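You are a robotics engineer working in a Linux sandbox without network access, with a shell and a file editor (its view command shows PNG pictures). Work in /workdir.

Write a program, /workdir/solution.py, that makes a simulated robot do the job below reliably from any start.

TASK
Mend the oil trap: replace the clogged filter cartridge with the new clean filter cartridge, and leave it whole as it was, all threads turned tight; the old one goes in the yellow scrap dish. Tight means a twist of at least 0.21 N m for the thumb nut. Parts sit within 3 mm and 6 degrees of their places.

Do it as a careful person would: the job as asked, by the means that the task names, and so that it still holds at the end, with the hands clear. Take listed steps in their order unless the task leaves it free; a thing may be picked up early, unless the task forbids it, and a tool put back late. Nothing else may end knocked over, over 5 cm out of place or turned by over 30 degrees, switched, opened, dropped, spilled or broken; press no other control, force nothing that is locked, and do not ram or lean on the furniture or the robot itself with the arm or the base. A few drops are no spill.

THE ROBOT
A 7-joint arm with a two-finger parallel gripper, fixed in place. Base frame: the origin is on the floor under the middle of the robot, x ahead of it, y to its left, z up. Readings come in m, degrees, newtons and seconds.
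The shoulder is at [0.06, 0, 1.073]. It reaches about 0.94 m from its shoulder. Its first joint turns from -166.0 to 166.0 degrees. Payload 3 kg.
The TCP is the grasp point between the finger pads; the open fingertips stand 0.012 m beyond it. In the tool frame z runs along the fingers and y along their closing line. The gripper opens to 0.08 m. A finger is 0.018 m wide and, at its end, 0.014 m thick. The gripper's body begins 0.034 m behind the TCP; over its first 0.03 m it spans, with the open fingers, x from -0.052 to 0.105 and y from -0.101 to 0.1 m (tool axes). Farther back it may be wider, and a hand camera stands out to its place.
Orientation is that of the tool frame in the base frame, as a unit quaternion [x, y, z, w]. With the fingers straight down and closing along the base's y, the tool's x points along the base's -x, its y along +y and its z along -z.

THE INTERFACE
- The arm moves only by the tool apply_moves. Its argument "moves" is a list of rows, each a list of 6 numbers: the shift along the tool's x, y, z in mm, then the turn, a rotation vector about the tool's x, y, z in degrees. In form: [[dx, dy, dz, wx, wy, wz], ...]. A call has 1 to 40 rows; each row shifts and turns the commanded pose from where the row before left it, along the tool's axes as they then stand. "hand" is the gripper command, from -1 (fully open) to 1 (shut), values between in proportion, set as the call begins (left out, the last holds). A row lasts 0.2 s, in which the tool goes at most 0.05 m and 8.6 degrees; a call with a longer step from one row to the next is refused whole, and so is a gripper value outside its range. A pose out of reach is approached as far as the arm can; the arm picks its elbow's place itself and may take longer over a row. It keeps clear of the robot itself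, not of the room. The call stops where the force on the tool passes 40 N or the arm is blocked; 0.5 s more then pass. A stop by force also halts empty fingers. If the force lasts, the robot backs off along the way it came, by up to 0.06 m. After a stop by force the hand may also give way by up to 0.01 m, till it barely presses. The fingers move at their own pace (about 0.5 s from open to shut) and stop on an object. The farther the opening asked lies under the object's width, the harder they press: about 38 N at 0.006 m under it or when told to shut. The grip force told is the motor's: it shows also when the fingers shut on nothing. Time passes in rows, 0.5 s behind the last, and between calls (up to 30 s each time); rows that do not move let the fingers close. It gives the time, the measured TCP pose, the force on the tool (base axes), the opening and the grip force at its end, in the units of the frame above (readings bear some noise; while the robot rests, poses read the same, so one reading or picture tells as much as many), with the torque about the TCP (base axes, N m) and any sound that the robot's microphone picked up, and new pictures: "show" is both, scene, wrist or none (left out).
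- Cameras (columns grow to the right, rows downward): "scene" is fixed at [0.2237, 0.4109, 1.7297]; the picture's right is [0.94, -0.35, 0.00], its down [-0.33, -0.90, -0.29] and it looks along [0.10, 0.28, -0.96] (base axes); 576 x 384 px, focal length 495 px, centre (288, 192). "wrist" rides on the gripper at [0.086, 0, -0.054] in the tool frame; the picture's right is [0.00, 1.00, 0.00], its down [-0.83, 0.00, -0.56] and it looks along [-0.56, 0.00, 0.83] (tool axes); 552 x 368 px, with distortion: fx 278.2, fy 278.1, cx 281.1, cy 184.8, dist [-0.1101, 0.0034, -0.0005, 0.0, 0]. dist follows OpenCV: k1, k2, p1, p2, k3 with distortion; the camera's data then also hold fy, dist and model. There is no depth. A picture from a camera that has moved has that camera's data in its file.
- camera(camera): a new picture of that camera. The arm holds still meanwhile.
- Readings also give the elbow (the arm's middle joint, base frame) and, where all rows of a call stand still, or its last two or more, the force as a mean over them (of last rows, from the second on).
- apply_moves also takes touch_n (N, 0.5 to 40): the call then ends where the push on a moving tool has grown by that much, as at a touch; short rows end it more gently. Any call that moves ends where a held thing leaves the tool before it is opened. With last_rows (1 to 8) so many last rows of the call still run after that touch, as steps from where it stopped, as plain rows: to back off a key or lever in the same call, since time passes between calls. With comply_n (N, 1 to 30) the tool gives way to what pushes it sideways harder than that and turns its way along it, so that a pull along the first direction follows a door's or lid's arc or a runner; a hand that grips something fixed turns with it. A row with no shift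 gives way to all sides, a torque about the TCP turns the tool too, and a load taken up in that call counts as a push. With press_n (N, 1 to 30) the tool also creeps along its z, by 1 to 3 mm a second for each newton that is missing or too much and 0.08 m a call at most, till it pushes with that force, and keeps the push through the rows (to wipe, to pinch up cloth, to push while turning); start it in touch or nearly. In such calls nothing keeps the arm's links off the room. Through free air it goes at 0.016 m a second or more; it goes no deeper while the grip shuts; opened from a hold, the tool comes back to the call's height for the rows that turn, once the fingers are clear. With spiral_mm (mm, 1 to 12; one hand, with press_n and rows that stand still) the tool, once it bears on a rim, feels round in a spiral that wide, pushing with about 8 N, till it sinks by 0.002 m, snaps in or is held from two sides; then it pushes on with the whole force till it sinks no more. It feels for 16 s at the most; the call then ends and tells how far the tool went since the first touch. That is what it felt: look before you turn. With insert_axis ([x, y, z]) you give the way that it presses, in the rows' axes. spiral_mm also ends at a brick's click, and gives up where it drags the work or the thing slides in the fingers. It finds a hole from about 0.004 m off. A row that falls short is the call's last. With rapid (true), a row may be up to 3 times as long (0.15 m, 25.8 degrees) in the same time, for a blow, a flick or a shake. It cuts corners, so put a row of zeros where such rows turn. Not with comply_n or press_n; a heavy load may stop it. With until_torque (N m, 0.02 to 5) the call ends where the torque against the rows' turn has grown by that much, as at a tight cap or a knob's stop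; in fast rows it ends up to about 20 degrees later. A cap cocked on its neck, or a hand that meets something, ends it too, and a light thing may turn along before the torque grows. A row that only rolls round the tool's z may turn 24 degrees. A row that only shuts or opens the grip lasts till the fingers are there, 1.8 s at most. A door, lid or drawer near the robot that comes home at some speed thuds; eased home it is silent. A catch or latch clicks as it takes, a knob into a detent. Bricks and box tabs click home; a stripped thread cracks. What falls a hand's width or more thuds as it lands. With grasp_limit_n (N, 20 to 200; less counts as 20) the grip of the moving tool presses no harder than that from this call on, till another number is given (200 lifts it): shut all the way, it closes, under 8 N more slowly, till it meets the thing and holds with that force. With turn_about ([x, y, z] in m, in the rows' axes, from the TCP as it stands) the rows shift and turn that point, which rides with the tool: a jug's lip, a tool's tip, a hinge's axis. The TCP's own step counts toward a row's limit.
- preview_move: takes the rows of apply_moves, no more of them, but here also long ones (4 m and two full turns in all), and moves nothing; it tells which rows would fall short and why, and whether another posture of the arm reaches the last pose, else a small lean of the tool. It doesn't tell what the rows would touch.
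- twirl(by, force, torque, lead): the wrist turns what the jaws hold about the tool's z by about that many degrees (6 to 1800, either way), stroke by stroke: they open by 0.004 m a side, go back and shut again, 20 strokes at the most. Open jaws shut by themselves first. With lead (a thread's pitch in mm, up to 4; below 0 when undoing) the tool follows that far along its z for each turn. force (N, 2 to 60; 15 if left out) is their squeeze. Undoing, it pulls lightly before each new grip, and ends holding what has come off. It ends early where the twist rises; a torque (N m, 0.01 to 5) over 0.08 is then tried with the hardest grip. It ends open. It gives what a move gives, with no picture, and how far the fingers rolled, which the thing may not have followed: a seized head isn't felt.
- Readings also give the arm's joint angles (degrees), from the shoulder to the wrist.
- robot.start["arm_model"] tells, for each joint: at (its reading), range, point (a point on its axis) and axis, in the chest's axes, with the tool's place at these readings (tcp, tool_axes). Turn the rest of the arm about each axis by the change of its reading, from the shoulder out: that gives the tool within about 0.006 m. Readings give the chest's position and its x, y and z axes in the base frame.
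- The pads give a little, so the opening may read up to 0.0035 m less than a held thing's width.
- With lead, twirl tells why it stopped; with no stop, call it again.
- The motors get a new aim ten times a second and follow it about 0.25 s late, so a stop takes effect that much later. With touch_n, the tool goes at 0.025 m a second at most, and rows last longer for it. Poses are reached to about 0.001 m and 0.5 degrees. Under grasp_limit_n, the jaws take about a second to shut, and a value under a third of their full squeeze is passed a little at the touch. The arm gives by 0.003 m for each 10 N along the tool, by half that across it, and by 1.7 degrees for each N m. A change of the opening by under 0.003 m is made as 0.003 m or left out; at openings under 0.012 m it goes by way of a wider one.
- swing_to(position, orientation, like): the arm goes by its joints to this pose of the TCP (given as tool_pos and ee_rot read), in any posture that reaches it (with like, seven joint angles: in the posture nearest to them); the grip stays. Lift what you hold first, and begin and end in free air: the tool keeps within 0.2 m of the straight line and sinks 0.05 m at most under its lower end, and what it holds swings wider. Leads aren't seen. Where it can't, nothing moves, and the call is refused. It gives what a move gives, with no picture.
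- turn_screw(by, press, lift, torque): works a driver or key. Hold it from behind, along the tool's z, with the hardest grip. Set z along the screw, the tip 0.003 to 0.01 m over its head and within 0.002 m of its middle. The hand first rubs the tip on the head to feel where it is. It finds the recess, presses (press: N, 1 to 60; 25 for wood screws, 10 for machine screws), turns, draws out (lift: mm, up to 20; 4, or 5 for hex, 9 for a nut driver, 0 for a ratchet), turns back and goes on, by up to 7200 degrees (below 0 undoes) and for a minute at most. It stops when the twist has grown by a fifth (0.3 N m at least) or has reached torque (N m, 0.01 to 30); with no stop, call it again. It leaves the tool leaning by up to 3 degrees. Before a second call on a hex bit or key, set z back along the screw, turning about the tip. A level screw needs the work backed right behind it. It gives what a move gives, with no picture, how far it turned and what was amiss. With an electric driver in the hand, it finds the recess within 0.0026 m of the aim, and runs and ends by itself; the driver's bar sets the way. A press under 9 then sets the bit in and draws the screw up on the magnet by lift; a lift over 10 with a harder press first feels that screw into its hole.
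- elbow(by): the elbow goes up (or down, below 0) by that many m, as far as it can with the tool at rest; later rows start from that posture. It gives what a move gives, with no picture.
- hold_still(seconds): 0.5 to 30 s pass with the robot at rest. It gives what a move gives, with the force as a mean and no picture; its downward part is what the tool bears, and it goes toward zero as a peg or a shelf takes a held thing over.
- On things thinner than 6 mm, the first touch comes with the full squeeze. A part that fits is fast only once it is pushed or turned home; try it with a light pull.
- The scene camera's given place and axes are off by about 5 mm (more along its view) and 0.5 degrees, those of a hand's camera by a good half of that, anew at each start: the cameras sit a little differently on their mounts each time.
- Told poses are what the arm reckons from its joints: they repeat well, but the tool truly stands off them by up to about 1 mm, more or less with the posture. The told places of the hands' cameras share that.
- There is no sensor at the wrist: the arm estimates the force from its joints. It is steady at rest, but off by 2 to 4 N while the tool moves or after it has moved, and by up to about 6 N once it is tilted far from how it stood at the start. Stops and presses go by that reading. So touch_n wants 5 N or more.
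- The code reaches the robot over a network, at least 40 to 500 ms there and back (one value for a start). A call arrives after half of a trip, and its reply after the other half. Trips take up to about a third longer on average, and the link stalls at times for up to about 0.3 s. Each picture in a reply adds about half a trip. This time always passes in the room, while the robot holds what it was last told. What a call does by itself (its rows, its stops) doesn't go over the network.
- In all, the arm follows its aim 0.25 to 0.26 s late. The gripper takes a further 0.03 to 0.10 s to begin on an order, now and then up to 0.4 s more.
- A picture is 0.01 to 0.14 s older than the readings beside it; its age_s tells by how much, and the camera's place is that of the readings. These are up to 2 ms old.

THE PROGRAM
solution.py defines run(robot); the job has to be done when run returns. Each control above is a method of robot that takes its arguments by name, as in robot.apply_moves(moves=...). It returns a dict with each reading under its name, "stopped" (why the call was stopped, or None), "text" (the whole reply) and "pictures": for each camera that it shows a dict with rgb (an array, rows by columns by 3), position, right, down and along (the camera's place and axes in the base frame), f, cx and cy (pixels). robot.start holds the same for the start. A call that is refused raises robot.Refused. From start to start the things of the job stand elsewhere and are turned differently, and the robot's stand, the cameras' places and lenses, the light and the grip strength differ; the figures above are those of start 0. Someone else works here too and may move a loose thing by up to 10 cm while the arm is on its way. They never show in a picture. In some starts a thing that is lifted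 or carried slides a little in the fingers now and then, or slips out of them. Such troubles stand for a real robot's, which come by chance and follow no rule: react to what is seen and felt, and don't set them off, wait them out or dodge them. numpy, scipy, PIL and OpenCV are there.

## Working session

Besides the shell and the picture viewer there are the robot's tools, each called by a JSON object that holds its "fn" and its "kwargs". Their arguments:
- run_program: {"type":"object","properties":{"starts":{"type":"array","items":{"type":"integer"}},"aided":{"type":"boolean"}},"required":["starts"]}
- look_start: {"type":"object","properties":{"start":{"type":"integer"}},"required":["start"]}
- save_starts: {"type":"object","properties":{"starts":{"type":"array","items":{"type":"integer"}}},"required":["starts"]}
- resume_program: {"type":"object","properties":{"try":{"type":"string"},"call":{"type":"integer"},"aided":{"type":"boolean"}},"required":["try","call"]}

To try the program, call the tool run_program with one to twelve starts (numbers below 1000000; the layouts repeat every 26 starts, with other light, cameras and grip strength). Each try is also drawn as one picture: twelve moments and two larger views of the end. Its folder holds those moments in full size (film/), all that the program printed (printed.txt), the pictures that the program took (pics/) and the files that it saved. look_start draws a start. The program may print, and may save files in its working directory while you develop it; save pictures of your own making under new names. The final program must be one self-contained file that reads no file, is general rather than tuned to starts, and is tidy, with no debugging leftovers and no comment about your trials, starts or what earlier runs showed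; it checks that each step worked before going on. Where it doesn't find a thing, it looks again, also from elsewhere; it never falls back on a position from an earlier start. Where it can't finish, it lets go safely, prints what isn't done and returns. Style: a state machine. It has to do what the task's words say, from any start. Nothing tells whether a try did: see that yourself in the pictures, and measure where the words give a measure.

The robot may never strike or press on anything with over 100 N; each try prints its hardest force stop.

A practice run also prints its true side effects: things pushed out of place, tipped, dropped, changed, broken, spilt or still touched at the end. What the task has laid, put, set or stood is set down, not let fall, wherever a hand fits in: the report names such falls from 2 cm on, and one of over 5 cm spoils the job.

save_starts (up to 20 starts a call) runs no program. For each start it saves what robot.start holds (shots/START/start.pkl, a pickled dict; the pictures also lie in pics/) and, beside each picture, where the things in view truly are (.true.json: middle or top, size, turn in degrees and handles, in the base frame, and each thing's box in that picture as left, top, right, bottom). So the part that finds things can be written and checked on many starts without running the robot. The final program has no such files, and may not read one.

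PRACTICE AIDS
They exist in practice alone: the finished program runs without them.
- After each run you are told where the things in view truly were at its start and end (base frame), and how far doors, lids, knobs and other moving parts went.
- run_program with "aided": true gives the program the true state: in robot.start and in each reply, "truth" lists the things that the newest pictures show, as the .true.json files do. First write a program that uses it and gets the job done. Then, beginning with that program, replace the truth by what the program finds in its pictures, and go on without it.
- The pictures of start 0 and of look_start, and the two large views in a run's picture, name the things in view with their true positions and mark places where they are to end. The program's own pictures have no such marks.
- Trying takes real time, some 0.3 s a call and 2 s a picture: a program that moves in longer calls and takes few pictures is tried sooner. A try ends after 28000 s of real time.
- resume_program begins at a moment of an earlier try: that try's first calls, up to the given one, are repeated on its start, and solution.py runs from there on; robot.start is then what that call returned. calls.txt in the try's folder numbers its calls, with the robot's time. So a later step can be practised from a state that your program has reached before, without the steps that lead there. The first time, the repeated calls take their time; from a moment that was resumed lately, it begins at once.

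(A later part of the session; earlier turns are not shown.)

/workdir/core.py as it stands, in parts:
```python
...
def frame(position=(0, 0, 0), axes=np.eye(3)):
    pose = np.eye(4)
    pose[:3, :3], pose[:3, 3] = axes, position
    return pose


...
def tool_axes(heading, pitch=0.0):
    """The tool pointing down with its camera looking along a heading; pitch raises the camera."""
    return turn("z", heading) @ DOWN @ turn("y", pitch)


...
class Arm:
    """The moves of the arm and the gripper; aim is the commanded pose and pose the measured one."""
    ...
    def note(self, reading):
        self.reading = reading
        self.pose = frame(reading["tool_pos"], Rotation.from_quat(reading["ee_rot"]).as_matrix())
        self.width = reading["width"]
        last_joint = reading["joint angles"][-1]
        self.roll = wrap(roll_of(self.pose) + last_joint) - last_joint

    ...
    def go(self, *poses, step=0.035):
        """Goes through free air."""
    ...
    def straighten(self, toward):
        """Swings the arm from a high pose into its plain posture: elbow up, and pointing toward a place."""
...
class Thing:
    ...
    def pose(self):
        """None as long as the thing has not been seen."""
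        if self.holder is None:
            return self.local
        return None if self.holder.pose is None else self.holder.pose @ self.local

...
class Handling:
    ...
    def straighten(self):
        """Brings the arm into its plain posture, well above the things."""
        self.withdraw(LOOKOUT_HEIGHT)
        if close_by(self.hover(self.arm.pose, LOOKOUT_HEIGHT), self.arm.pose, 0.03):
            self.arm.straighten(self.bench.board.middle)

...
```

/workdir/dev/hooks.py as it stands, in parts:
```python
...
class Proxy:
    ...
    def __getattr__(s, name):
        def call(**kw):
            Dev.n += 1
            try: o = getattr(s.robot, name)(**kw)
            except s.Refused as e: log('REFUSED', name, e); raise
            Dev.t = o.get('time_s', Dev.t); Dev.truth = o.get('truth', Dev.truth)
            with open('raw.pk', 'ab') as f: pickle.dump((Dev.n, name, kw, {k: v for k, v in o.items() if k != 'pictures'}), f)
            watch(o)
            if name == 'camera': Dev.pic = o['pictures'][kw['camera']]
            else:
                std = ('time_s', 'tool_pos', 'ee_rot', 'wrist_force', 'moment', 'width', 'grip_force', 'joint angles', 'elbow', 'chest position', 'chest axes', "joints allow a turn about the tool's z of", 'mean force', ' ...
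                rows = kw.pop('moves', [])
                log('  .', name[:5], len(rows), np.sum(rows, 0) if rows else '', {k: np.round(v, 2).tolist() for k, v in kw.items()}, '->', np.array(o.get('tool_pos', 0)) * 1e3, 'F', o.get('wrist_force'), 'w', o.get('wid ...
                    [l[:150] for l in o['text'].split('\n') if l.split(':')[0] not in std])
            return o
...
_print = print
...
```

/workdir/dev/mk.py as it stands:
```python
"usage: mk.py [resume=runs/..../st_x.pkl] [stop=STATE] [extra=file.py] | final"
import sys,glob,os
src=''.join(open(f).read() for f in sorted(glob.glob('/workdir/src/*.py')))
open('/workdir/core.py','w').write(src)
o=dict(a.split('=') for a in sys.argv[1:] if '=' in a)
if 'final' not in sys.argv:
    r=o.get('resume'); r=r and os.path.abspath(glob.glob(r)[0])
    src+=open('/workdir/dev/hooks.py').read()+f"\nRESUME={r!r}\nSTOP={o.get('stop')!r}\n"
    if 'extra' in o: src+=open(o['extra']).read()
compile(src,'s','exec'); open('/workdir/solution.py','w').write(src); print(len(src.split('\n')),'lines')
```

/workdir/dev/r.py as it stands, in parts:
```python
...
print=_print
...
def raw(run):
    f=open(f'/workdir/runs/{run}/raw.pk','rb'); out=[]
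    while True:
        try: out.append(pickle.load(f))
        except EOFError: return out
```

```bash
cd /workdir; W=260 dev/lg 024_start18 0 12 all; cat > /tmp/q1.py <<'E'
exec(open('/workdir/dev/r.py').read())
for n,name,kw,o in raw('024_start18')[:9]:
    if name!='camera': print(n,name,o['joint angles'],o.get('elbow'),[l for l in o['text'].split('\n') if 'reach' in l])
for run in ['024_start0','024_start10','024_start12']:
  for n,name,kw,o in raw(run)[:12]:
    if name=='swing_to': print(run,n,kw,o['joint angles'],o['time_s'])
E
python3 /tmp/q1.py; for s in 0 11 6 10 12 14 15; do echo == $s; grep "PRINT\|!! TRUE\|force on the tool pass\|40 N" runs/024_start$s/log.txt | cut -c1-150; done
```

```text
[0 0] ===== SURVEY
[1 1] . hold_ 0 {'seconds': 0.5} -> [-192.5 362.5 1106.1] F [-0.1, 0.0, 0.1] w 0.0801
[2 1] spot oil trap 0.82 [0.93, 0.82] err [ 9. 2.9 -0.5] dyaw -0.3
[2 1] spot scrap dish 1.04 [1.04] err [9.8 2.6 0. ] tilt 0.0/None dyaw -0.3
[2 1] spot clean cartridge 1.08 [1.08] err [ 9.9 1.7 -0. ]
[2 1] ===== CALIBRATE
[3 7] . apply 1 [0. 0. 0. 0. 0. 0.] {'hand': -1, gl: 200} -> [-192.5 362.5 1106.1] F [-0.1, 0.0, 0.0] w 0.0801
[4 8] . apply 2 [0. 0. 0. 0. 0. 0.] {'touch_n': 22} -> [-192.5 362.5 1106.1] F [0.0, 0.1, -0.2] w 0.0801
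[5 8] REFUSED swing_to it found no way there; nothing moved
[6 12] . apply 18 [-479.4 283. 206.1 0. 0. -14.9] {} -> [ 4.3 513.6 1014.6] F [-0.2, -0.8, 0.1] w 0.0801 ["out of reach, approached as far as the arm can: row 9 (row 9: the arm would meet the robot's body; short by 0.033 m and 1.0 degrees)"]
[7 13] . apply 34 [-275.8 141.4 114.5 -0.2 0.1 -8.5] {} -> [ 4.3 513.5 1014.5] F [-0.1, -0.8, 0.1] w 0.0801 ["out of reach, approached as far as the arm can: row 1 (row 1: the arm would meet the robot's body; short by 0.01 m and 0.0 degrees)"]
[7 13] PRINT Trying to measure the trap: the arm did not get where it was sent (out of reach).
[7 13] ===== RECOVER
[8 14] . apply 2 [0. 0. 0. 0. 0. 0.] {'touch_n': 22} -> [ 4.3 513.5 1014.5] F [0.0, -0.9, 0.0] w 0.0801
[9 14] REFUSED swing_to it found no way there; nothing moved
[9 14] PRINT Trying to measure the trap: it found no way there; nothing moved.
[9 14] ===== RECOVER
[10 15] . apply 2 [0. 0. 0. 0. 0. 0.] {'touch_n': 22} -> [ 4.3 513.5 1014.5] F [-0.2, -0.8, -0.1] w 0.0801
[10 15] ===== CALIBRATE
[11 16] . apply 1 [0. 0. 0. 0. 0. 0.] {'hand': -1, gl: 200} -> [ 4.3 513.5 1014.5] F [-0.2, -0.8, 0.1] w 0.0801
[12 17] . apply 2 [0. 0. 0. 0. 0. 0.] {'touch_n': 22} -> [ 4.3 513.4 1014.5] F [0.0, -1.0, 0.1] w 0.0801
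1 hold_still [55.1, -42.4, 57.9, 132.1, 35.9, 76.7, 95.3] [-0.101, -0.108, 1.3362] []
3 apply_moves [55.1, -42.4, 57.9, 132.1, 35.9, 76.7, 95.3] [-0.101, -0.108, 1.3362] []
4 apply_moves [55.1, -42.4, 57.9, 132.1, 35.9, 76.7, 95.3] [-0.101, -0.108, 1.3362] []
6 apply_moves [-6.7, -84.1, 73.1, 122.4, 75.6, 100.9, 42.3] [-0.241, 0.1149, 1.129] ["out of reach, approached as far as the arm can: row 9 (row 9: the arm would meet the robot's body; short by 0.033 m and 1.0 degrees)"]
7 apply_moves [-6.6, -84.1, 73.1, 122.4, 75.6, 100.8, 42.3] [-0.2411, 0.1141, 1.129] ["out of reach, approached as far as the arm can: row 1 (row 1: the arm would meet the robot's body; short by 0.01 m and 0.0 degrees)"]
8 apply_moves [-6.6, -84.1, 73.1, 122.4, 75.6, 100.8, 42.3] [-0.2411, 0.1141, 1.129] []
10 apply_moves [-6.6, -84.1, 73.1, 122.4, 75.6, 100.8, 42.3] [-0.2411, 0.1141, 1.129] []
11 apply_moves [-6.6, -84.1, 73.1, 122.4, 75.6, 100.8, 42.3] [-0.2411, 0.1141, 1.129] []
024_start0 5 {'position': [0.22960009364405384, 0.49156465315961057, 1.073], 'orientation': [-0.5804503846265326, 0.8142950024339521, -0.0008148746379439409, 0.0005796355099885887], 'like': [np.float64(70.96449401931268), -8, 0, 128, 0, 60, np.float64(-0.0)]} [69.7, -4.8, 1.2, 123.8, 0.2, 60.8, 0.0] 11.6
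024_start10 5 {'position': [0.11619580513500663, 0.5169545739087994, 1.073], 'orientation': [-0.6678065378427877, 0.7443348896930934, 0.0, 0.0], 'like': [np.float64(83.79599448127895), -8, 0, 128, 0, 60, np.float64(-0.0)]} [86.3, -4.8, -2.5, 124.0, -0.1, 60.5, 0.3] 13.8
024_start12 5 {'position': [0.5584285313617072, 0.14821942897141271, 1.073], 'orientation': [-0.19021195141323222, 0.98174304863318, 0.0, 0.0], 'like': [np.float64(16.56108198915814), -8, 0, 128, 0, 60, np.float64(-5.369225402350196)]} [14.1, -4.8, 2.3, 123.9, 0.3, 61.0, -5.6] 11.5
== 0
[211 432] !! TRUE bowl at rest [ 42.  -10.4  -0.    0. ] [0.151, 0.596, 0.761] 0 37.0
[212 435] !! TRUE bowl at rest [ 38.  -17.4  -0.    0. ] [0.147, 0.589, 0.761] 0 50.0
[213 436] PRINT Trying to fit the bowl: the fingers have missed the bowl.
[422 810] PRINT The oil trap is mended, and the clogged cartridge is in the scrap dish.
[422 810] PRINT calls 422 sim 810s real 1193s cpu 55s
== 11
[13 29] !! TRUE clean cartridge at rest [-6.6 -6.6  8.   0. ] [0.708, 0.581, 0.753] 0 -162.0
[207 440] !! TRUE bowl in hand [ 2.4 -0.8 -0.2  1.5] [0.459, 0.557, 0.794] 2 -1.0
[214 451] !! TRUE bowl in hand [ 4.1 -0.9  0.6 -0.7] [0.458, 0.556, 0.788] 0 -1.0
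[245 510] !! TRUE second thumb nut in hand [ 1.3 -0.3  1.8  0.7] [0.511, 0.536, 0.875] 1 -148.0
[400 822] PRINT The oil trap is mended, and the clogged cartridge is in the scrap dish.
[400 822] PRINT calls 400 sim 822s real 1193s cpu 39s
== 6
[100 236] !! TRUE second thumb nut at rest [ 1.2 -0.2  4.2 -0. ] [0.511, 0.647, 0.852] 0 17.0
[108 250] !! TRUE second thumb nut at rest [ 1.4  0.6  4.3 -0. ] [0.512, 0.648, 0.853] 0 -103.0
[123 289] !! TRUE clamp bar in hand [-0.7  0.5  3.3 -0.1] [0.523, 0.36, 0.872] 0 0.0
[202 464] !! TRUE clamp bar in hand [0.4 0.1 3.4 0.6] [0.455, 0.636, 0.87] 1 11.0
[381 845] PRINT The oil trap is mended, and the clogged cartridge is in the scrap dish.
[381 845] PRINT calls 381 sim 845s real 1170s cpu 37s
== 10
[117 237] !! TRUE second thumb nut at rest [ 0.1 -0.4  4.1 -0. ] [0.317, 0.734, 0.853] 0 -116.0
[121 250]   . apply 36 [  0.3  -0.8 149.8  -0.1   0.   -0.1] {'touch_n': 7} -> [365.8 589.8 743.3] F [-0.1, -0.2, 1.0] w 0.0276 ['stops so far: 1, the
[122 251]   . apply 1 [0. 0. 0. 0. 0. 0.] {'hand': -0.05, 'grasp_limit_n': 200} -> [365.8 589.8 743.2] F [0.3, -0.1, 0.3] w 0.0416 ['stops so far: 1, 
[123 253]   . apply 7 [  -0.1    0.2 -136.8    0.    -0.     0. ] {} -> [365.6 590.  880.3] F [-0.4, -0.6, 1.2] w 0.0416 ['stops so far: 1, the hardes
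[125 254]   . apply 1 [0. 0. 0. 0. 0. 0.] {'hand': 0.0, 'grasp_limit_n': 200} -> [365.7 590.  880.1] F [-0.4, -0.6, 1.0] w 0.0416 ['stops so far: 1, t
[126 257]   . apply 7 [  -4.2 -167.5    0.     0.1    0.    50.9] {} -> [261.4 728.4 879.2] F [0.7, -1.2, -0.8] w 0.0416 ['stops so far: 1, the hardes
[128 258]   . apply 1 [-0.3 -0.1 -0.   0.1 -0.1  0. ] {} -> [262.  727.8 880.4] F [1.2, -0.7, -0.5] w 0.0416 ['stops so far: 1, the hardest at 40 N']
[129 261]   . apply 11 [-0.4 -0.2 45.5 -0.1  0.2  0. ] {'touch_n': 11} -> [261.5 728.4 833.6] F [0.7, -1.4, 0.7] w 0.0416 ['stops so far: 1, the harde
[130 262]   . apply 1 [0. 0. 0. 0. 0. 0.] {'hand': 1.0, 'grasp_limit_n': 200} -> [261.5 728.5 833.7] F [0.4, -1.2, 0.6] w 0.0252 ['stops so far: 1, th
[131 265]   . apply 8 [  0.    0.1 -30.    0.    0.    0. ] {'touch_n': 13} -> [260.9 728.2 863.7] F [1.5, -0.9, -0.2] w 0.0252 ['stops so far: 1, the
[132 272]   . apply 21 [-29.9 233.9 -16.   -0.3  -0.5 141.6] {} -> [-23.8 609.8 880. ] F [1.6, -1.5, -0.1] w 0.0252 ['stops so far: 1, the hardest at 
[134 274]   . apply 1 [-0.3 -0.   0.   0.1  0.2  0.2] {} -> [-23.8 609.8 879.6] F [1.5, -1.1, -0.4] w 0.0252 ['stops so far: 1, the hardest at 40 N']
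[135 281]   . apply 36 [ -0.3  -0.6 148.4   0.    0.2  -0. ] {'touch_n': 7} -> [-24.7 610.6 740.5] F [0.9, -0.9, 1.5] w 0.0252 ['stops so far: 1, the 
[136 282]   . apply 1 [0. 0. 0. 0. 0. 0.] {'hand': 0.0, 'grasp_limit_n': 200} -> [-24.7 610.6 740.5] F [0.8, -0.4, 1.2] w 0.04 ['stops so far: 1, the 
[137 284]   . apply 7 [   0.4    0.5 -139.7    0.     0.     0. ] {} -> [-23.9 610.5 879.8] F [0.2, -1.7, 0.0] w 0.04 ['stops so far: 1, the hardest a
[139 286]   . apply 1 [0. 0. 0. 0. 0. 0.] {'hand': -0.92, 'grasp_limit_n': 200} -> [-23.9 610.5 879.7] F [0.3, -1.6, 0.1] w 0.077 ['stops so far: 1, t
[140 289]   . apply 14 [ -87.  -253.    -0.7    0.3    0.  -104.8] {} -> [261.6 728.3 879.3] F [1.3, -0.2, 0.7] w 0.077 ['stops so far: 1, the hardest
[142 290]   . apply 1 [0.1 0.5 0.  0.1 0.  0.2] {} -> [261.5 728.1 879. ] F [1.4, -0.8, 0.3] w 0.077 ['stops so far: 1, the hardest at 40 N']
[143 294]   . apply 17 [-0.1  0.2 75.3  0.1 -0.   0.1] {'touch_n': 11} -> [261.  728.2 803.5] F [0.3, -0.4, -0.1] w 0.077 ['stops so far: 1, the harde
[144 296]   . apply 1 [0. 0. 0. 0. 0. 0.] {'hand': 1.0, 'grasp_limit_n': 25} -> [260.9 728.2 803.5] F [0.3, -0.3, 0.1] w 0.0572 ['stops so far: 1, the
[145 298]   . apply 8 [  0.   0. -30.   0.   0.   0.] {'touch_n': 13} -> [261.  727.6 833.5] F [-0.1, -0.3, -1.0] w 0.0574 ['stops so far: 1, the hard
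[146 302]   . apply 12 [-103.8  189.1  -82.5    0.     0.   -12.8] {} -> [ 86.6 600.1 915.1] F [0.3, 0.1, 0.4] w 0.0574 ['stops so far: 1, the hardest
[147 303]   . apply 1 [-0.7 -0.7 -1.4 -0.4  0.2 -0. ] {} -> [ 85.6 601.5 917.3] F [-0.3, -0.5, -0.8] w 0.0574 ['stops so far: 1, the hardest at 40 N']
[149 304]   . apply 1 [ 0.4  0.1  0.   0.1 -0.1 -0. ] {} -> [ 86.  602.  917.1] F [-0.1, -0.6, -0.2] w 0.0574 ['stops so far: 1, the hardest at 40 N']
[150 311]   . apply 36 [  0.1   0.  149.5   0.1  -0.1  -0. ] {'touch_n': 7} -> [ 86.1 600.9 776.6] F [1.2, -1.9, 1.1] w 0.0574 ['stops so far: 1, the 
[151 312]   . apply 1 [0. 0. 0. 0. 0. 0.] {'hand': -0.92, 'grasp_limit_n': 200} -> [ 86.1 600.9 776.6] F [1.1, -1.1, 0.6] w 0.0774 ['stops so far: 1, 
[152 314]   . apply 6 [   0.3    0.6 -103.7    0.     0.     0. ] {} -> [ 86.  601.1 879.7] F [0.9, -0.6, 1.2] w 0.0774 ['stops so far: 1, the hardest
[154 316]   . apply 1 [0. 0. 0. 0. 0. 0.] {'hand': -0.3, 'grasp_limit_n': 200} -> [ 86.  601.1 879.6] F [1.1, -0.5, 1.1] w 0.0524 ['stops so far: 1, t
[155 318]   . apply 7 [ 110.5 -185.3   -0.4    0.3   -0.2   12.5] {} -> [261.  727.6 880.5] F [0.8, -0.1, 1.1] w 0.0524 ['stops so far: 1, the hardest
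[157 319]   . apply 1 [ 0.  -0.3 -0.   0.2  0.1  0.1] {} -> [260.7 727.3 880.1] F [1.4, -0.1, 1.7] w 0.0524 ['stops so far: 1, the hardest at 40 N']
[158 324]   . apply 18 [ 0.2 -0.3 84.2 -0.2  0.2  0.1] {'touch_n': 11} -> [261.3 727.8 795.8] F [-0.3, -0.4, 1.4] w 0.0524 ['stops so far: 1, the hard
[159 325]   . apply 1 [0. 0. 0. 0. 0. 0.] {'hand': 1.0, 'grasp_limit_n': 25} -> [261.5 728.  795.8] F [0.2, -0.6, 2.5] w 0.0376 ['stops so far: 1, the
[160 327]   . apply 8 [  0.1  -0.1 -30.    0.    0.    0. ] {'touch_n': 13} -> [261.3 728.4 825.5] F [1.9, -0.8, 0.0] w 0.0376 ['stops so far: 1, the 
[161 331]   . apply 12 [-209.    57.   -83.9   -0.     0.   -16.4] {} -> [ 47.2 760.2 909. ] F [1.5, -1.1, 0.8] w 0.0376 ['stops so far: 1, the hardes
[163 332]   . apply 1 [ 1.6 -1.7  0.  -0.1  0.4 -0.1] {} -> [ 48.3 761.3 908.8] F [0.7, -1.1, 1.4] w 0.0376 ['stops so far: 1, the hardest at 40 N']
[164 340]   . apply 35 [ -1.4  -0.1 144.5  -0.1   0.2  -0.1] {'touch_n': 7} -> [ 49.3 761.8 772.7] F [2.1, -0.6, 1.5] w 0.0376 ['stops so far: 1, the 
[165 341]   . apply 1 [0. 0. 0. 0. 0. 0.] {'hand': -0.3, 'grasp_limit_n': 200} -> [ 48.6 760.8 772.8] F [2.0, -0.6, 0.7] w 0.0516 ['stops so far: 1, t
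[166 343]   . apply 7 [   0.9   -0.1 -107.4    0.     0.     0. ] {} -> [ 48.5 760.7 880.4] F [-0.5, -0.4, -0.9] w 0.0516 ['stops so far: 1, the harde
[168 344]   . apply 1 [0. 0. 0. 0. 0. 0.] {'hand': -0.3, 'grasp_limit_n': 200} -> [ 48.5 760.8 880.4] F [-0.6, -0.3, -0.8] w 0.0516 ['stops so far: 1,
[169 348]   . apply 16 [143.6 -68.7   1.4  -0.8  -0.7 121.7] {} -> [183.7 622.8 880.9] F [0.4, -0.5, -0.3] w 0.0516 ['stops so far: 1, the hardest at 
[171 349]   . apply 1 [-1.2  0.7  0.   0.   0.1  0.1] {} -> [184.2 623.4 880.5] F [0.6, -0.4, -0.1] w 0.0516 ['stops so far: 1, the hardest at 40 N']
[172 355]   . apply 24 [  0.    0.3 111.5  -0.    0.1  -0. ] {'touch_n': 11} -> [184.6 623.3 770. ] F [0.5, -1.1, 0.3] w 0.0516 ['stops so far: 1, the
[174 357]   . apply 1 [0. 0. 0. 0. 0. 0.] {'hand': 1.0, 'grasp_limit_n': 25} -> [184.8 623.3 770.2] F [0.8, -1.1, 0.4] w 0.0378 ['stops so far: 1, the
[175 362]   . apply 21 [ -87.2  -70.7 -140.5   -0.1   -0.1 -105.8] {} -> [260.1 728.7 910.6] F [0.0, -1.4, 0.7] w 0.0378 ['stops so far: 1, the hardes
[177 363]   . apply 1 [ 0.8  0.1 -0.   0.   0.5 -0.1] {} -> [261.3 728.2 910.5] F [0.5, -1.5, 0.3] w 0.0378 ['stops so far: 1, the hardest at 40 N']
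[178 367]   . apply 18 [-0.7  0.1 84.9  0.  -0.   0.2] {'touch_n': 11} -> [261.3 727.9 825.3] F [1.4, -0.8, 0.3] w 0.0378 ['stops so far: 1, the harde
[180 369]   . apply 1 [-0.3 -0.2 -0.  -0.1 -0.1 -0.1] {} -> [261.3 727.9 825.5] F [1.5, -0.8, 0.5] w 0.0378 ['stops so far: 1, the hardest at 40 N']
[181 372]   . apply 14 [-0.5 -0.2 37.3 -0.  -0.1 -0.1] {'touch_n': 7} -> [261.2 728.3 797.2] F [1.1, -1.4, 1.0] w 0.0378 ['stops so far: 1, the hardes
[182 374]   . apply 8 [-0. -0. 12.  0.  0.  0.] {'touch_n': 13} -> [261.2 728.3 797.3] F [0.9, -1.8, 1.3] w 0.0378 ['stops so far: 1, the hardest at 4
[183 375]   . apply 1 [0. 0. 0. 0. 0. 0.] {'hand': -0.3, 'grasp_limit_n': 200} -> [261.2 728.3 797.3] F [1.0, -0.8, 0.2] w 0.052 ['stops so far: 1, th
[184 377]   . apply 6 [  0.1   0.3 -82.9   0.   -0.    0. ] {} -> [261.2 728.  880. ] F [0.0, -0.9, -0.6] w 0.052 ['stops so far: 1, the hardest at 40
[186 378]   . apply 1 [0. 0. 0. 0. 0. 0.] {'hand': -0.92, 'grasp_limit_n': 200} -> [261.3 728.  879.9] F [0.1, -0.8, -0.7] w 0.0768 ['stops so far: 1,
[187 381]   . apply 7 [-60.5 207.    0.5   0.2  -0.1  17.4] {} -> [ 85.6 600.6 878.7] F [0.6, -0.9, -0.1] w 0.0768 ['stops so far: 1, the hardest at 4
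[188 382]   . apply 1 [ 0.6 -0.5 -1.3 -0.4  0.  -0.1] {} -> [ 86.4 601.7 879.7] F [0.4, -0.8, -0.2] w 0.0768 ['stops so far: 1, the hardest at 40 N']
[190 383]   . apply 1 [ 0.4  0.1  0.   0.1 -0.1 -0. ] {} -> [ 86.6 600.4 880. ] F [0.8, -1.0, -0.2] w 0.0768 ['stops so far: 1, the hardest at 40 N']
[191 388]   . apply 22 [ -0.2  -0.2 102.9   0.1  -0.   -0. ] {'touch_n': 11} -> [ 86.1 600.4 777. ] F [0.4, -0.2, 0.7] w 0.0768 ['stops so far: 1, the
[192 390]   . apply 1 [0. 0. 0. 0. 0. 0.] {'hand': 1.0, 'grasp_limit_n': 25} -> [ 86.4 600.4 777.1] F [0.5, -0.2, 0.7] w 0.0576 ['stops so far: 1, the
[193 393]   . apply 14 [  51.5 -209.2 -140.4   -0.     0.1  -17. ] {} -> [261.4 727.9 916.8] F [-0.3, -0.9, 0.0] w 0.0576 ['stops so far: 1, the harde
[195 394]   . apply 1 [-0.  -0.  -0.  -0.   0.1 -0.1] {} -> [261.8 728.1 916.7] F [-0.4, -0.9, -0.1] w 0.0576 ['stops so far: 1, the hardest at 40 N']
[196 399]   . apply 21 [-0.4 -0.1 95.3 -0.   0.1  0.1] {'touch_n': 11} -> [261.7 727.7 820.9] F [0.5, 0.0, 0.9] w 0.0576 ['stops so far: 1, the hardes
[198 401]   . apply 1 [-0.1  0.2  0.   0.  -0.1 -0.1] {} -> [261.7 727.5 820.8] F [0.4, 0.1, 0.9] w 0.0576 ['stops so far: 1, the hardest at 40 N']
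[199 403]   . apply 11 [-0.3 -0.1 25.9  0.  -0.1 -0.1] {'touch_n': 7} -> [261.4 728.  804.1] F [0.6, -1.0, 1.2] w 0.0576 ['stops so far: 1, the hardes
[200 404]   . apply 1 [0. 0. 0. 0. 0. 0.] {'hand': -0.92, 'grasp_limit_n': 200} -> [261.4 728.  804.1] F [0.7, -1.1, 0.7] w 0.0776 ['stops so far: 1, 
[201 406]   . apply 6 [  0.3   0.1 -76.    0.    0.    0. ] {} -> [261.7 727.6 879.9] F [1.2, -1.0, -0.2] w 0.0776 ['stops so far: 1, the hardest at 4
[203 408]   . apply 1 [0. 0. 0. 0. 0. 0.] {'hand': 0.0, 'grasp_limit_n': 200} -> [261.7 727.6 879.7] F [1.2, -1.1, -0.2] w 0.0404 ['stops so far: 1, t
[204 410]   . apply 10 [-272.2   92.6   -0.5    0.2   -0.2  -75.1] {} -> [-24.1 610.4 880.4] F [0.8, -2.4, 0.5] w 0.0404 ['stops so far: 1, the hardes
[206 411]   . apply 1 [-0.3 -0.1  0.  -0.   0.1 -0. ] {} -> [-24.  610.4 880.5] F [0.6, -2.2, 0.5] w 0.0404 ['stops so far: 1, the hardest at 40 N']
< truncated lines 122-194 >
... [206.2 721.2 855.4] F [1.8, -0.7, -0.6] w 0.0392 ['stops so far: 1, the hardest at 40 N']
[308 590]   . apply 13 [  0.    0.    0.8   0.    0.  240. ] {'hand': 1.0, 'grasp_limit_n': 200} -> [206.1 721.3 855. ] F [1.0, -0.8, 2.0] w 0.027 ['s
[309 592]   . apply 2 [0.  0.  0.  0.  0.  0.1] {'hand': 0.0, 'grasp_limit_n': 200} -> [206.3 721.4 854. ] F [1.2, 0.4, -0.6] w 0.04 ['stops so far: 1
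[311 595]   . apply 11 [   0.     0.     0.     0.     0.  -239.9] {'hand': 0.0, 'grasp_limit_n': 200} -> [205.9 722.1 854.4] F [1.2, 0.2, 0.5] w 0.04
[313 596]   . apply 1 [ 0.3  0.3  0.2  0.  -0.   0. ] {} -> [206.1 721.9 854.1] F [1.6, -0.1, 0.1] w 0.04 ['stops so far: 1, the hardest at 40 N']
[314 600]   . apply 13 [  0.    0.    0.8   0.    0.  240. ] {'hand': 1.0, 'grasp_limit_n': 200} -> [206.  721.5 853.2] F [-0.2, -3.4, 2.7] w 0.028 ['
[315 601]   . apply 2 [0.  0.  0.  0.  0.  0.1] {'hand': 0.0, 'grasp_limit_n': 200} -> [207.2 721.8 853. ] F [1.7, -1.1, -0.4] w 0.04 ['stops so far: 
[317 604]   . apply 11 [   0.     0.     0.     0.     0.  -239.8] {'hand': 0.0, 'grasp_limit_n': 200} -> [206.4 722.1 853.6] F [0.6, -0.9, 0.3] w 0.0
[319 606]   . apply 1 [-0.3  0.2 -0.1  0.1  0.  -0. ] {} -> [206.9 721.8 853.2] F [0.9, -1.4, 0.1] w 0.04 ['stops so far: 1, the hardest at 40 N']
[320 609]   . apply 11 [  0.    0.    0.8   0.    0.  240. ] {'hand': 1.0, 'grasp_limit_n': 200} -> [204.7 722.3 852.5] F [-2.8, 3.8, 0.7] w 0.0262 ['
[321 610]   . apply 2 [ 0.   0.   0.   0.   0.  -0.6] {'hand': 0.0, 'grasp_limit_n': 200} -> [206.5 721.4 852.5] F [0.8, 1.3, -0.2] w 0.0402 ['stops s
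[323 614]   . apply 11 [   0.     0.     0.     0.     0.  -239.6] {'hand': 0.0, 'grasp_limit_n': 200} -> [206.7 721.5 852.2] F [1.9, -0.5, -0.3] w 0.
[325 615]   . apply 1 [ 0.5 -1.  -0.   0.1 -0.   0. ] {} -> [205.9 722.8 851.9] F [1.4, -0.2, -0.4] w 0.0402 ['stops so far: 1, the hardest at 40 N']
[326 618]   . apply 11 [  0.    0.    0.8   0.    0.  240. ] {'hand': 1.0, 'grasp_limit_n': 200} -> [205.1 722.4 851.4] F [-0.1, -3.3, 2.0] w 0.0278 [
[327 622]   . apply 12 [   0.     0.     0.     0.     0.  -240.3] {'hand': 0.0, 'grasp_limit_n': 200} -> [206.  722.4 851.1] F [0.4, -0.2, 0.1] w 0.0
[328 625]   . apply 11 [  0.    0.    0.8   0.    0.  240. ] {'hand': 1.0, 'grasp_limit_n': 200} -> [205.2 722.3 850.4] F [0.6, -3.4, 1.8] w 0.0276 ['
[329 629]   . apply 12 [   0.     0.     0.     0.     0.  -240.2] {'hand': 0.0, 'grasp_limit_n': 200} -> [205.8 722.3 850.1] F [0.6, 0.2, -0.2] w 0.0
[330 632]   . apply 11 [  0.    0.    0.8   0.    0.  240. ] {'hand': 1.0, 'grasp_limit_n': 200} -> [204.9 722.3 849.3] F [-1.8, -2.4, 0.6] w 0.0264 [
[331 633]   . apply 2 [0. 0. 0. 0. 0. 0.] {'hand': 0.0, 'grasp_limit_n': 200} -> [206.5 722.6 849.3] F [0.8, 0.2, 0.9] w 0.0402 ['stops so far: 1, the
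[333 636]   . apply 11 [   0.     0.     0.     0.     0.  -239.5] {'hand': 0.0, 'grasp_limit_n': 200} -> [205.7 722.8 849.6] F [1.6, -0.5, 0.1] w 0.0
[335 638]   . apply 1 [-0.6 -0.4 -0.3  0.   0.  -0. ] {} -> [205.5 721.7 849.2] F [1.8, -0.1, 0.1] w 0.0402 ['stops so far: 1, the hardest at 40 N']
[336 640]   . apply 11 [  0.    0.    0.8   0.    0.  240. ] {'hand': 1.0, 'grasp_limit_n': 200} -> [205.4 722.2 848.6] F [1.0, -1.4, 0.7] w 0.0278 ['
[337 644]   . apply 12 [   0.     0.     0.     0.     0.  -240.2] {'hand': 0.0, 'grasp_limit_n': 200} -> [204.9 722.  849. ] F [3.2, 0.4, -0.4] w 0.0
[338 647]   . apply 11 [  0.    0.    0.8   0.    0.  240. ] {'hand': 1.0, 'grasp_limit_n': 200} -> [205.  722.2 847.9] F [2.5, 1.5, 2.9] w 0.0276 ['s
[339 650]   . apply 12 [   0.     0.     0.     0.     0.  -240.3] {'hand': 0.0, 'grasp_limit_n': 200} -> [205.  722.2 847.4] F [2.5, -0.1, 0.9] w 0.0
[340 652]   . apply 7 [  0.    0.    0.5   0.    0.  135.9] {'hand': 1.0, 'grasp_limit_n': 200} -> [205.2 721.8 846.7] F [0.9, -0.4, -0.2] w 0.0264 ['
[341 653]   . apply 1 [0. 0. 0. 0. 0. 0.] {'hand': -0.05, 'grasp_limit_n': 200} -> [205.2 721.9 846.7] F [0.8, -0.6, -0.4] w 0.0422 ['stops so far: 1,
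[342 654]   . apply 1 [0. 0. 0. 0. 0. 0.] {'hand': -0.05, 'grasp_limit_n': 200} -> [205.2 721.8 846.7] F [0.8, -0.5, -0.4] w 0.0422 ['stops so far: 1,
[343 658]   . apply 17 [ -0.2   0.2 -32.5  -0.    0.  104.5] {} -> [205.5 722.3 879.2] F [0.7, -0.8, 0.0] w 0.0422 ['stops so far: 1, the hardest at 4
[345 659]   . apply 1 [ 0.4 -0.6  0.   0.  -0.1 -0. ] {} -> [205.3 721.3 879.2] F [0.3, -1.3, 0.6] w 0.0422 ['stops so far: 1, the hardest at 40 N']
[346 662]   . apply 8 [ 0.1  0.2 31.5 -0.   0.  -0. ] {'touch_n': 11} -> [205.2 721.1 847.9] F [0.7, -0.5, 0.4] w 0.0422 ['stops so far: 1, the hardes
[347 663]   . apply 2 [ 0.   0.   0.   0.   0.  -0.1] {'hand': 0.0, 'grasp_limit_n': 200} -> [205.2 721.1 847.9] F [0.6, -0.6, 0.7] w 0.0392 ['stops s
[349 666]   . apply 12 [   0.     0.     0.     0.     0.  -240.1] {'hand': 0.0, 'grasp_limit_n': 200} -> [204.7 721.2 847.7] F [2.4, 0.0, 0.0] w 0.03
[351 667]   . apply 1 [ 0.7 -0.2 -0.1  0.  -0.   0. ] {} -> [205.2 721.9 847.7] F [1.7, 0.0, 0.2] w 0.0392 ['stops so far: 1, the hardest at 40 N']
[352 684]   . twirl 0  {'by': 180, 'lead': 1.25, 'torque': 0.3, 'force': 15} -> [204.8 722.1 846.9] F [0.8, -0.5, 0.6] w 0.0418 ['stops so far: 1, the
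[353 685]   . apply 2 [0. 0. 0. 0. 0. 0.] {'hand': 0.0, 'grasp_limit_n': 200} -> [204.8 722.1 847. ] F [0.7, -0.4, 0.8] w 0.0388 ['stops so far: 1, th
[354 686]   . apply 1 [0. 0. 0. 0. 0. 0.] {'hand': -0.05, 'grasp_limit_n': 200} -> [204.8 722.1 847. ] F [0.8, -0.5, 0.8] w 0.0418 ['stops so far: 1, 
[355 691]   . apply 21 [-40.2 -77.2 -33.    0.4   0.5 139.1] {} -> [316.4 734.7 880.2] F [0.5, -0.9, 1.1] w 0.0418 ['stops so far: 1, the hardest at 4
[357 692]   . apply 1 [-0.1 -0.7 -0.   0.1 -0.  -0.3] {} -> [316.2 733.5 880.8] F [0.9, -1.1, 0.2] w 0.0418 ['stops so far: 1, the hardest at 40 N']
[358 694]   . apply 8 [-0.1  0.3 32.5 -0.  -0.1  0.1] {'touch_n': 11} -> [316.8 733.7 848.4] F [0.5, -0.7, -0.8] w 0.0418 ['stops so far: 1, the harde
[359 696]   . apply 2 [0. 0. 0. 0. 0. 0.] {'hand': 0.0, 'grasp_limit_n': 200} -> [316.7 733.7 848.4] F [0.5, -0.7, -0.7] w 0.0388 ['stops so far: 1, t
[361 699]   . apply 11 [   0.    0.    0.    0.    0. -240.] {'hand': 0.0, 'grasp_limit_n': 200} -> [316.8 733.5 848.8] F [1.5, -1.1, -0.6] w 0.0388 [
[363 700]   . apply 1 [ 0.3 -0.2  0.2 -0.   0.   0. ] {} -> [316.5 733.6 847.8] F [1.2, -0.9, -0.9] w 0.0388 ['stops so far: 1, the hardest at 40 N']
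[364 711]   . twirl 0  {'by': 180, 'lead': 1.25, 'torque': 0.3, 'force': 15} -> [316.2 733.8 847.5] F [1.6, -0.2, 0.3] w 0.0444 ['stops so far: 1, the
[365 713]   . apply 4 [ 0.   0.   0.   0.   0.  59.8] {'hand': 0.0, 'grasp_limit_n': 200} -> [316.9 733.8 847.5] F [2.1, -0.3, -0.4] w 0.0404 ['stops 
[367 716]   . apply 12 [   0.     0.     0.     0.     0.  -240.1] {'hand': 0.0, 'grasp_limit_n': 200} -> [315.4 733.8 846.9] F [1.3, 0.5, -0.1] w 0.0
[369 718]   . apply 1 [ 0.7 -0.  -0.3  0.2 -0.   0. ] {} -> [316.4 734.4 847.1] F [1.0, 0.6, -0.4] w 0.0404 ['stops so far: 1, the hardest at 40 N']
[370 742]   . twirl 0  {'by': 180, 'lead': 1.25, 'torque': 0.3, 'force': 15} -> [316.4 734.1 846.8] F [1.6, -0.7, 1.0] w 0.0424 ['stops so far: 1, the
[371 742]   . apply 2 [0. 0. 0. 0. 0. 0.] {'hand': 0.0, 'grasp_limit_n': 200} -> [316.3 734.1 846.8] F [1.3, -1.0, 1.0] w 0.0396 ['stops so far: 1, th
[372 744]   . apply 1 [0. 0. 0. 0. 0. 0.] {'hand': -0.05, 'grasp_limit_n': 200} -> [316.4 734.1 846.8] F [1.6, -0.9, 0.9] w 0.0424 ['stops so far: 1, 
[373 749]   . apply 21 [ 25.2  81.2 -32.9   0.5  -0.2 143.4] {} -> [205.3 721.6 880.9] F [2.1, 0.8, 1.3] w 0.0424 ['stops so far: 1, the hardest at 40
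[375 750]   . apply 1 [ 0.2  0.7  0.   0.2 -0.1 -0.1] {} -> [205.  722.1 881.2] F [2.1, 1.0, 1.3] w 0.0424 ['stops so far: 1, the hardest at 40 N']
[376 752]   . apply 8 [-0.1  0.1 33.2 -0.2 -0.1 -0. ] {'touch_n': 11} -> [204.8 721.8 848. ] F [0.6, 0.2, 1.0] w 0.0424 ['stops so far: 1, the hardest
[377 753]   . apply 2 [ 0.   0.   0.   0.   0.  -0.1] {'hand': 0.0, 'grasp_limit_n': 200} -> [204.8 721.9 848.1] F [0.6, 0.1, 1.0] w 0.0396 ['stops so
[379 757]   . apply 12 [   0.     0.     0.     0.     0.  -240.1] {'hand': 0.0, 'grasp_limit_n': 200} -> [205.3 721.7 847.7] F [2.2, -0.5, 1.3] w 0.0
[381 758]   . apply 1 [ 0.5  0.1  0.3  0.1 -0.   0. ] {} -> [205.3 722.5 847.7] F [2.6, -0.6, 0.9] w 0.0396 ['stops so far: 1, the hardest at 40 N']
[382 777]   . twirl 0  {'by': 180, 'lead': 1.25, 'torque': 0.3, 'force': 15} -> [204.9 720.5 846.4] F [0.7, -0.8, 0.6] w 0.0436 ['stops so far: 1, the
[383 778]   . apply 4 [ 0.   0.   0.   0.   0.  52.8] {'hand': 0.0, 'grasp_limit_n': 200} -> [205.3 720.2 846.5] F [1.0, -1.4, 0.4] w 0.0396 ['stops s
[385 782]   . apply 12 [   0.     0.     0.     0.     0.  -240.2] {'hand': 0.0, 'grasp_limit_n': 200} -> [204.4 720.5 847.5] F [0.9, -1.3, 1.4] w 0.0
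[387 783]   . apply 1 [ 1.8 -0.5 -1.1 -0.4 -0.  -0. ] {} -> [205.6 722.4 847.9] F [0.7, -1.6, 1.6] w 0.0396 ['stops so far: 1, the hardest at 40 N']
[388 802]   . twirl 0  {'by': 180, 'lead': 1.25, 'torque': 0.3, 'force': 15} -> [205.2 720.  846.8] F [0.6, -0.4, 0.9] w 0.0444 ['stops so far: 1, the
[389 804]   . apply 4 [ 0.   0.   0.   0.   0.  62.3] {'hand': 0.0, 'grasp_limit_n': 200} -> [206.  720.3 847.6] F [2.1, 0.1, 0.5] w 0.0404 ['stops so
[391 807]   . apply 12 [   0.     0.     0.     0.     0.  -240.9] {'hand': 0.0, 'grasp_limit_n': 200} -> [204.9 720.2 847.7] F [0.4, 0.5, 2.0] w 0.04
[393 808]   . apply 1 [ 2.1 -1.2 -0.6 -0.7 -0.  -0. ] {} -> [204.8 722.5 847.5] F [0.1, 1.0, 0.6] w 0.0404 ['stops so far: 1, the hardest at 40 N']
[394 828]   . twirl 0  {'by': 180, 'lead': 1.25, 'torque': 0.3, 'force': 15} -> [204.6 721.5 846.7] F [2.0, -0.5, 0.3] w 0.0444 ['stops so far: 1, the
[395 829]   . apply 4 [ 0.   0.   0.   0.   0.  62.7] {'hand': 0.0, 'grasp_limit_n': 200} -> [205.2 721.8 847.1] F [0.2, 0.9, 0.2] w 0.0396 ['stops so
[397 832]   . apply 12 [   0.     0.     0.     0.     0.  -240.4] {'hand': 0.0, 'grasp_limit_n': 200} -> [205.5 721.3 847.3] F [3.4, -0.9, 0.9] w 0.0
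[399 834]   . apply 1 [ 1.1 -0.3 -0.8 -0.3 -0.  -0. ] {} -> [205.4 723.  848. ] F [2.7, -1.0, 0.9] w 0.0396 ['stops so far: 1, the hardest at 40 N']
[400 852]   . twirl 0  {'by': 180, 'lead': 1.25, 'torque': 0.27, 'force': 15} -> [203.8 721.9 848.1] F [1.1, -0.8, 0.1] w 0.0436 ['stops so far: 1, th
[401 854]   . apply 4 [ 0.   0.   0.   0.   0.  51.8] {'hand': 0.0, 'grasp_limit_n': 200} -> [203.9 721.  848.1] F [0.7, -0.1, -0.1] w 0.0396 ['stops 
[403 857]   . apply 12 [   0.     0.     0.     0.     0.  -240.3] {'hand': 0.0, 'grasp_limit_n': 200} -> [203.1 722.2 848.6] F [1.7, -0.6, -0.1] w 0.
[405 858]   . apply 1 [ 1.5  0.2  0.6 -0.4 -0.  -0. ] {} -> [204.6 722.7 847.4] F [2.2, -1.2, -0.3] w 0.0396 ['stops so far: 1, the hardest at 40 N']
[406 897]   . twirl 0  {'by': 180, 'lead': 1.25, 'torque': 0.27, 'force': 15} -> [205.  722.6 847.1] F [0.7, -1.0, 2.1] w 0.0438 ['stops so far: 1, th
[407 898]   . apply 2 [ 0.   0.   0.   0.   0.  -0.2] {'hand': 0.0, 'grasp_limit_n': 200} -> [204.9 722.6 846.5] F [0.8, -1.4, 1.8] w 0.0398 ['stops s
[409 901]   . apply 11 [   0.     0.     0.     0.     0.  -239.8] {'hand': 0.0, 'grasp_limit_n': 200} -> [204.  722.5 846.5] F [0.7, 0.0, -0.5] w 0.0
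[411 902]   . apply 1 [-0.3 -0.7 -0.6  0.1 -0.   0. ] {} -> [204.7 722.5 847.3] F [1.5, -0.6, 0.1] w 0.0398 ['stops so far: 1, the hardest at 40 N']
[412 917]   . twirl 0  {'by': 180, 'lead': 1.25, 'torque': 0.24, 'force': 15} -> [203.8 722.5 846.7] F [0.7, -1.2, 0.4] w 0.0442 ['stops so far: 1, th
[413 918]   . apply 2 [0. 0. 0. 0. 0. 0.] {'hand': 0.0, 'grasp_limit_n': 200} -> [203.8 722.5 846.6] F [1.0, -1.0, 0.6] w 0.0402 ['stops so far: 1, th
[414 919]   . apply 1 [0. 0. 0. 0. 0. 0.] {'hand': 0.0, 'grasp_limit_n': 200} -> [203.8 722.5 846.6] F [0.9, -1.0, 0.6] w 0.0402 ['stops so far: 1, th
[415 921]   . apply 5 [ 56.1  -7.1 -33.1   0.1  -0.3  -9.6] {} -> [260.3 727.7 879.6] F [1.2, 0.3, -0.6] w 0.0402 ['stops so far: 1, the hardest at 40
[417 922]   . apply 1 [ 0.1  0.3 -0.  -0.   0.1  0.3] {} -> [260.5 728.1 879.9] F [0.8, -0.2, -0.9] w 0.0402 ['stops so far: 1, the hardest at 40 N']
[418 925]   . apply 11 [-0.2  0.1 45.3  0.  -0.1 -0.2] {'touch_n': 11} -> [260.8 728.1 834.9] F [0.9, -0.6, -0.6] w 0.0402 ['stops so far: 1, the hard
[419 926]   . apply 1 [0. 0. 0. 0. 0. 0.] {'hand': 1.0, 'grasp_limit_n': 200} -> [260.8 728.  835. ] F [1.0, -1.2, -0.6] w 0.0252 ['stops so far: 1, t
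[420 929]   . apply 9 [ 28.2 -21.6 -13.3   0.    0.1 -25.2] {} -> [282.6 756.9 847.9] F [1.7, -0.5, -12.9] w 0.0252 ['stops so far: 1, the hardest at 
[421 931]   . apply 7 [-0. -0. 13.  0.  0.  0.] {} -> [282.4 756.7 835.3] F [2.9, 0.6, -12.0] w 0.0252 ['stops so far: 1, the hardest at 40 N']
[422 932]   . apply 1 [0. 0. 0. 0. 0. 0.] {'hand': 0.0, 'grasp_limit_n': 200} -> [282.4 756.9 835.7] F [2.1, 0.2, 1.0] w 0.04 ['stops so far: 1, the h
[423 934]   . apply 5 [  0.1   0.  -45.    0.    0.    0. ] {} -> [281.8 756.8 879.9] F [1.6, -0.2, -0.1] w 0.04 ['stops so far: 1, the hardest at 40 
[425 938]   . apply 16 [-144.   146.3 -130.1   -0.    -0.2  120.2] {} -> [  49.4  670.8 1009.8] F [2.0, -0.2, 0.1] w 0.04 ['stops so far: 1, the harde
[427 939]   . apply 1 [-0.3 -1.4 -0.1 -0.   0.1  0.1] {} -> [  50.6  671.1 1009.8] F [1.1, -0.1, 0.3] w 0.04 ['stops so far: 1, the hardest at 40 N']
[429 941]   . apply 6 [ -21.2 -204.3   -0.1    0.     0.1   17.3] {} -> [ 256.8  669.6 1010.2] F [2.3, 0.1, 0.1] w 0.04 ['stops so far: 1, the hardest
[431 941] PRINT The oil trap is mended, and the clogged cartridge is in the scrap dish.
[431 941] PRINT calls 431 sim 941s real 1559s cpu 37s
== 12
[14 31] PRINT Trying to measure the trap: the trap is not where it was.
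[26 50] !! TRUE scrap dish at rest [ 5.5 -7.1 -0.   0. ] None None -110.0
[26 50] !! TRUE clean cartridge at rest [ 3.3 -6.6  0.   0. ] [0.764, -0.023, 0.753] 0 145.0
[389 711] PRINT The oil trap is mended, and the clogged cartridge is in the scrap dish.
[389 711] PRINT calls 389 sim 711s real 1112s cpu 40s
== 14
[224 422] !! TRUE second thumb nut at rest [-42.1  59.7   0.5   0. ] [0.438, 0.643, 0.736] 0 146.0
[232 439] !! TRUE second thumb nut in hand [0.6 0.2 5.2 0.8] [0.327, 0.73, 0.871] 1 157.0
[234 442] !! TRUE second thumb nut in hand [ 3.5  0.1 -2.3  2.8] [0.324, 0.729, 0.878] 3 157.0
[243 452] !! TRUE second thumb nut in hand [ 2.6  0.5 -2.1 -0.5] [0.326, 0.731, 0.848] 0 158.0
[413 753] PRINT The oil trap is mended, and the clogged cartridge is in the scrap dish.
[413 753] PRINT calls 413 sim 753s real 1136s cpu 36s
== 15
[167 323] !! TRUE clean cartridge at rest [ 58.4 -47.1  -0.    0. ] [0.345, 0.494, 0.753] 0 -117.0
[170 327] PRINT Trying to fit the clean cartridge: the fingers have missed the clean cartridge.
[390 720] PRINT The oil trap is mended, and the clogged cartridge is in the scrap dish.
[390 720] PRINT calls 390 sim 720s real 1084s cpu 43s
```

View /workdir/runs/024_start18/film.png

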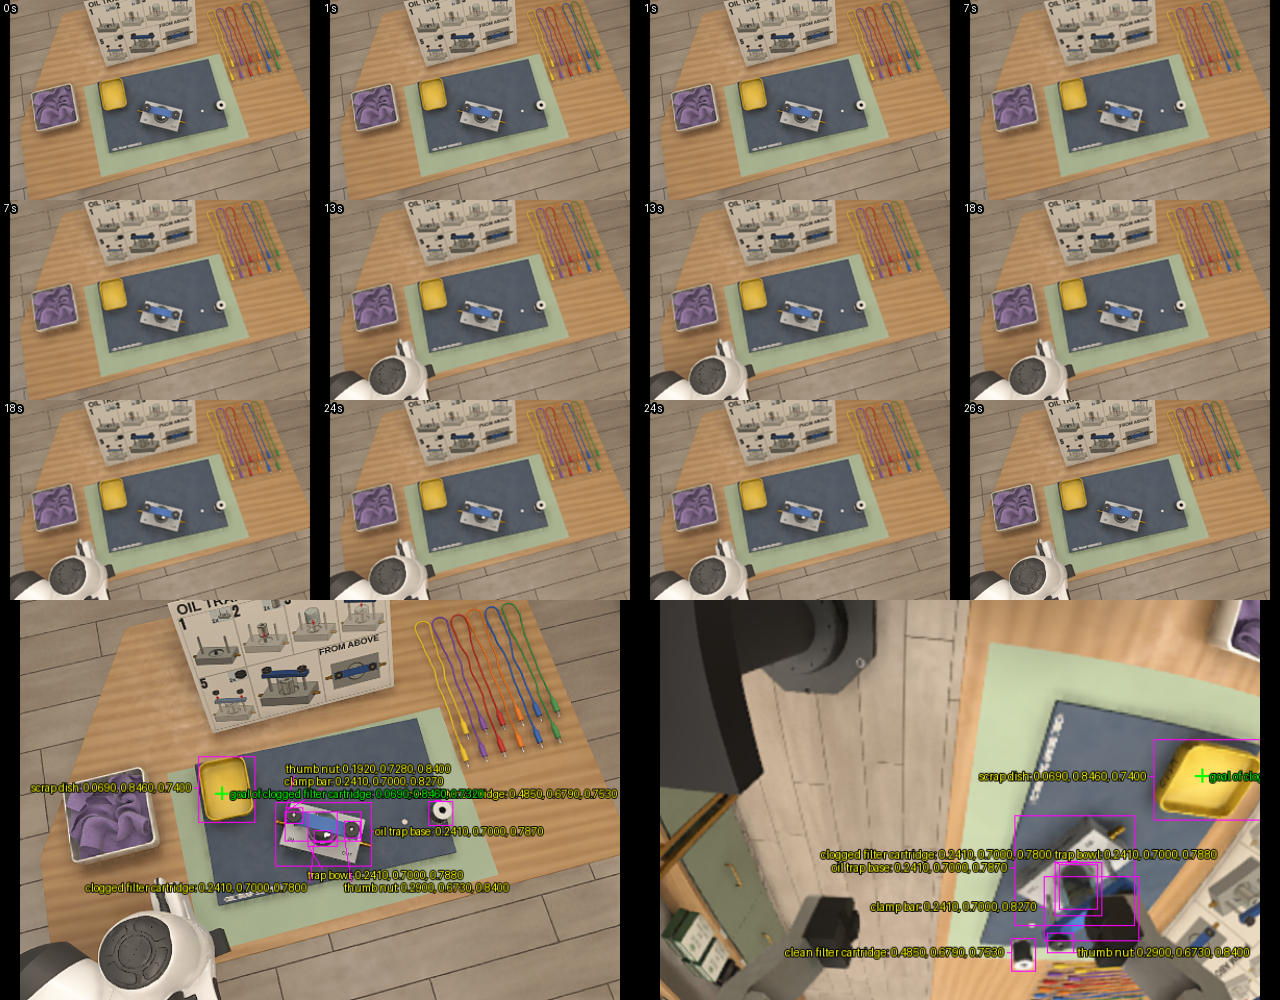

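```bash
cd /workdir; sed -i "s/'mean force', 'truth')/'mean force', 'truth', 'stops so far')/" dev/hooks.py; cat > /tmp/x1.py <<'E'

def run(robot):
    arm = Arm(robot)
    def st(tag): _print(tag, arm.reading['joint angles'], arm.reading['elbow'], (arm.pose[:3,3]*1e3).round(), [l[:90] for l in arm.reading['text'].split('\n') if 'reach' in l or 'elbow ' in l or 'stopped' in l])
    st('start')
    try:
        arm.note(robot.elbow(by=0.2)); arm.aim = arm.pose; st('elbow')
    except robot.Refused as e: _print('elbow refused', e)
    try:
        arm.straighten(np.array([0.2, 0.7, 0])); st('swing')
    except robot.Refused as e: _print('swing refused', e)
    try:
        arm.go(frame((0.241, 0.7, 0.9), tool_axes(15))); st('go')
    except Trouble as e: st('go failed')
    arm.note(robot.elbow(by=0.2)); arm.aim = arm.pose; st('elbow')
E
python3 dev/mk.py extra=/tmp/x1.py
```

```text
1920 lines
```

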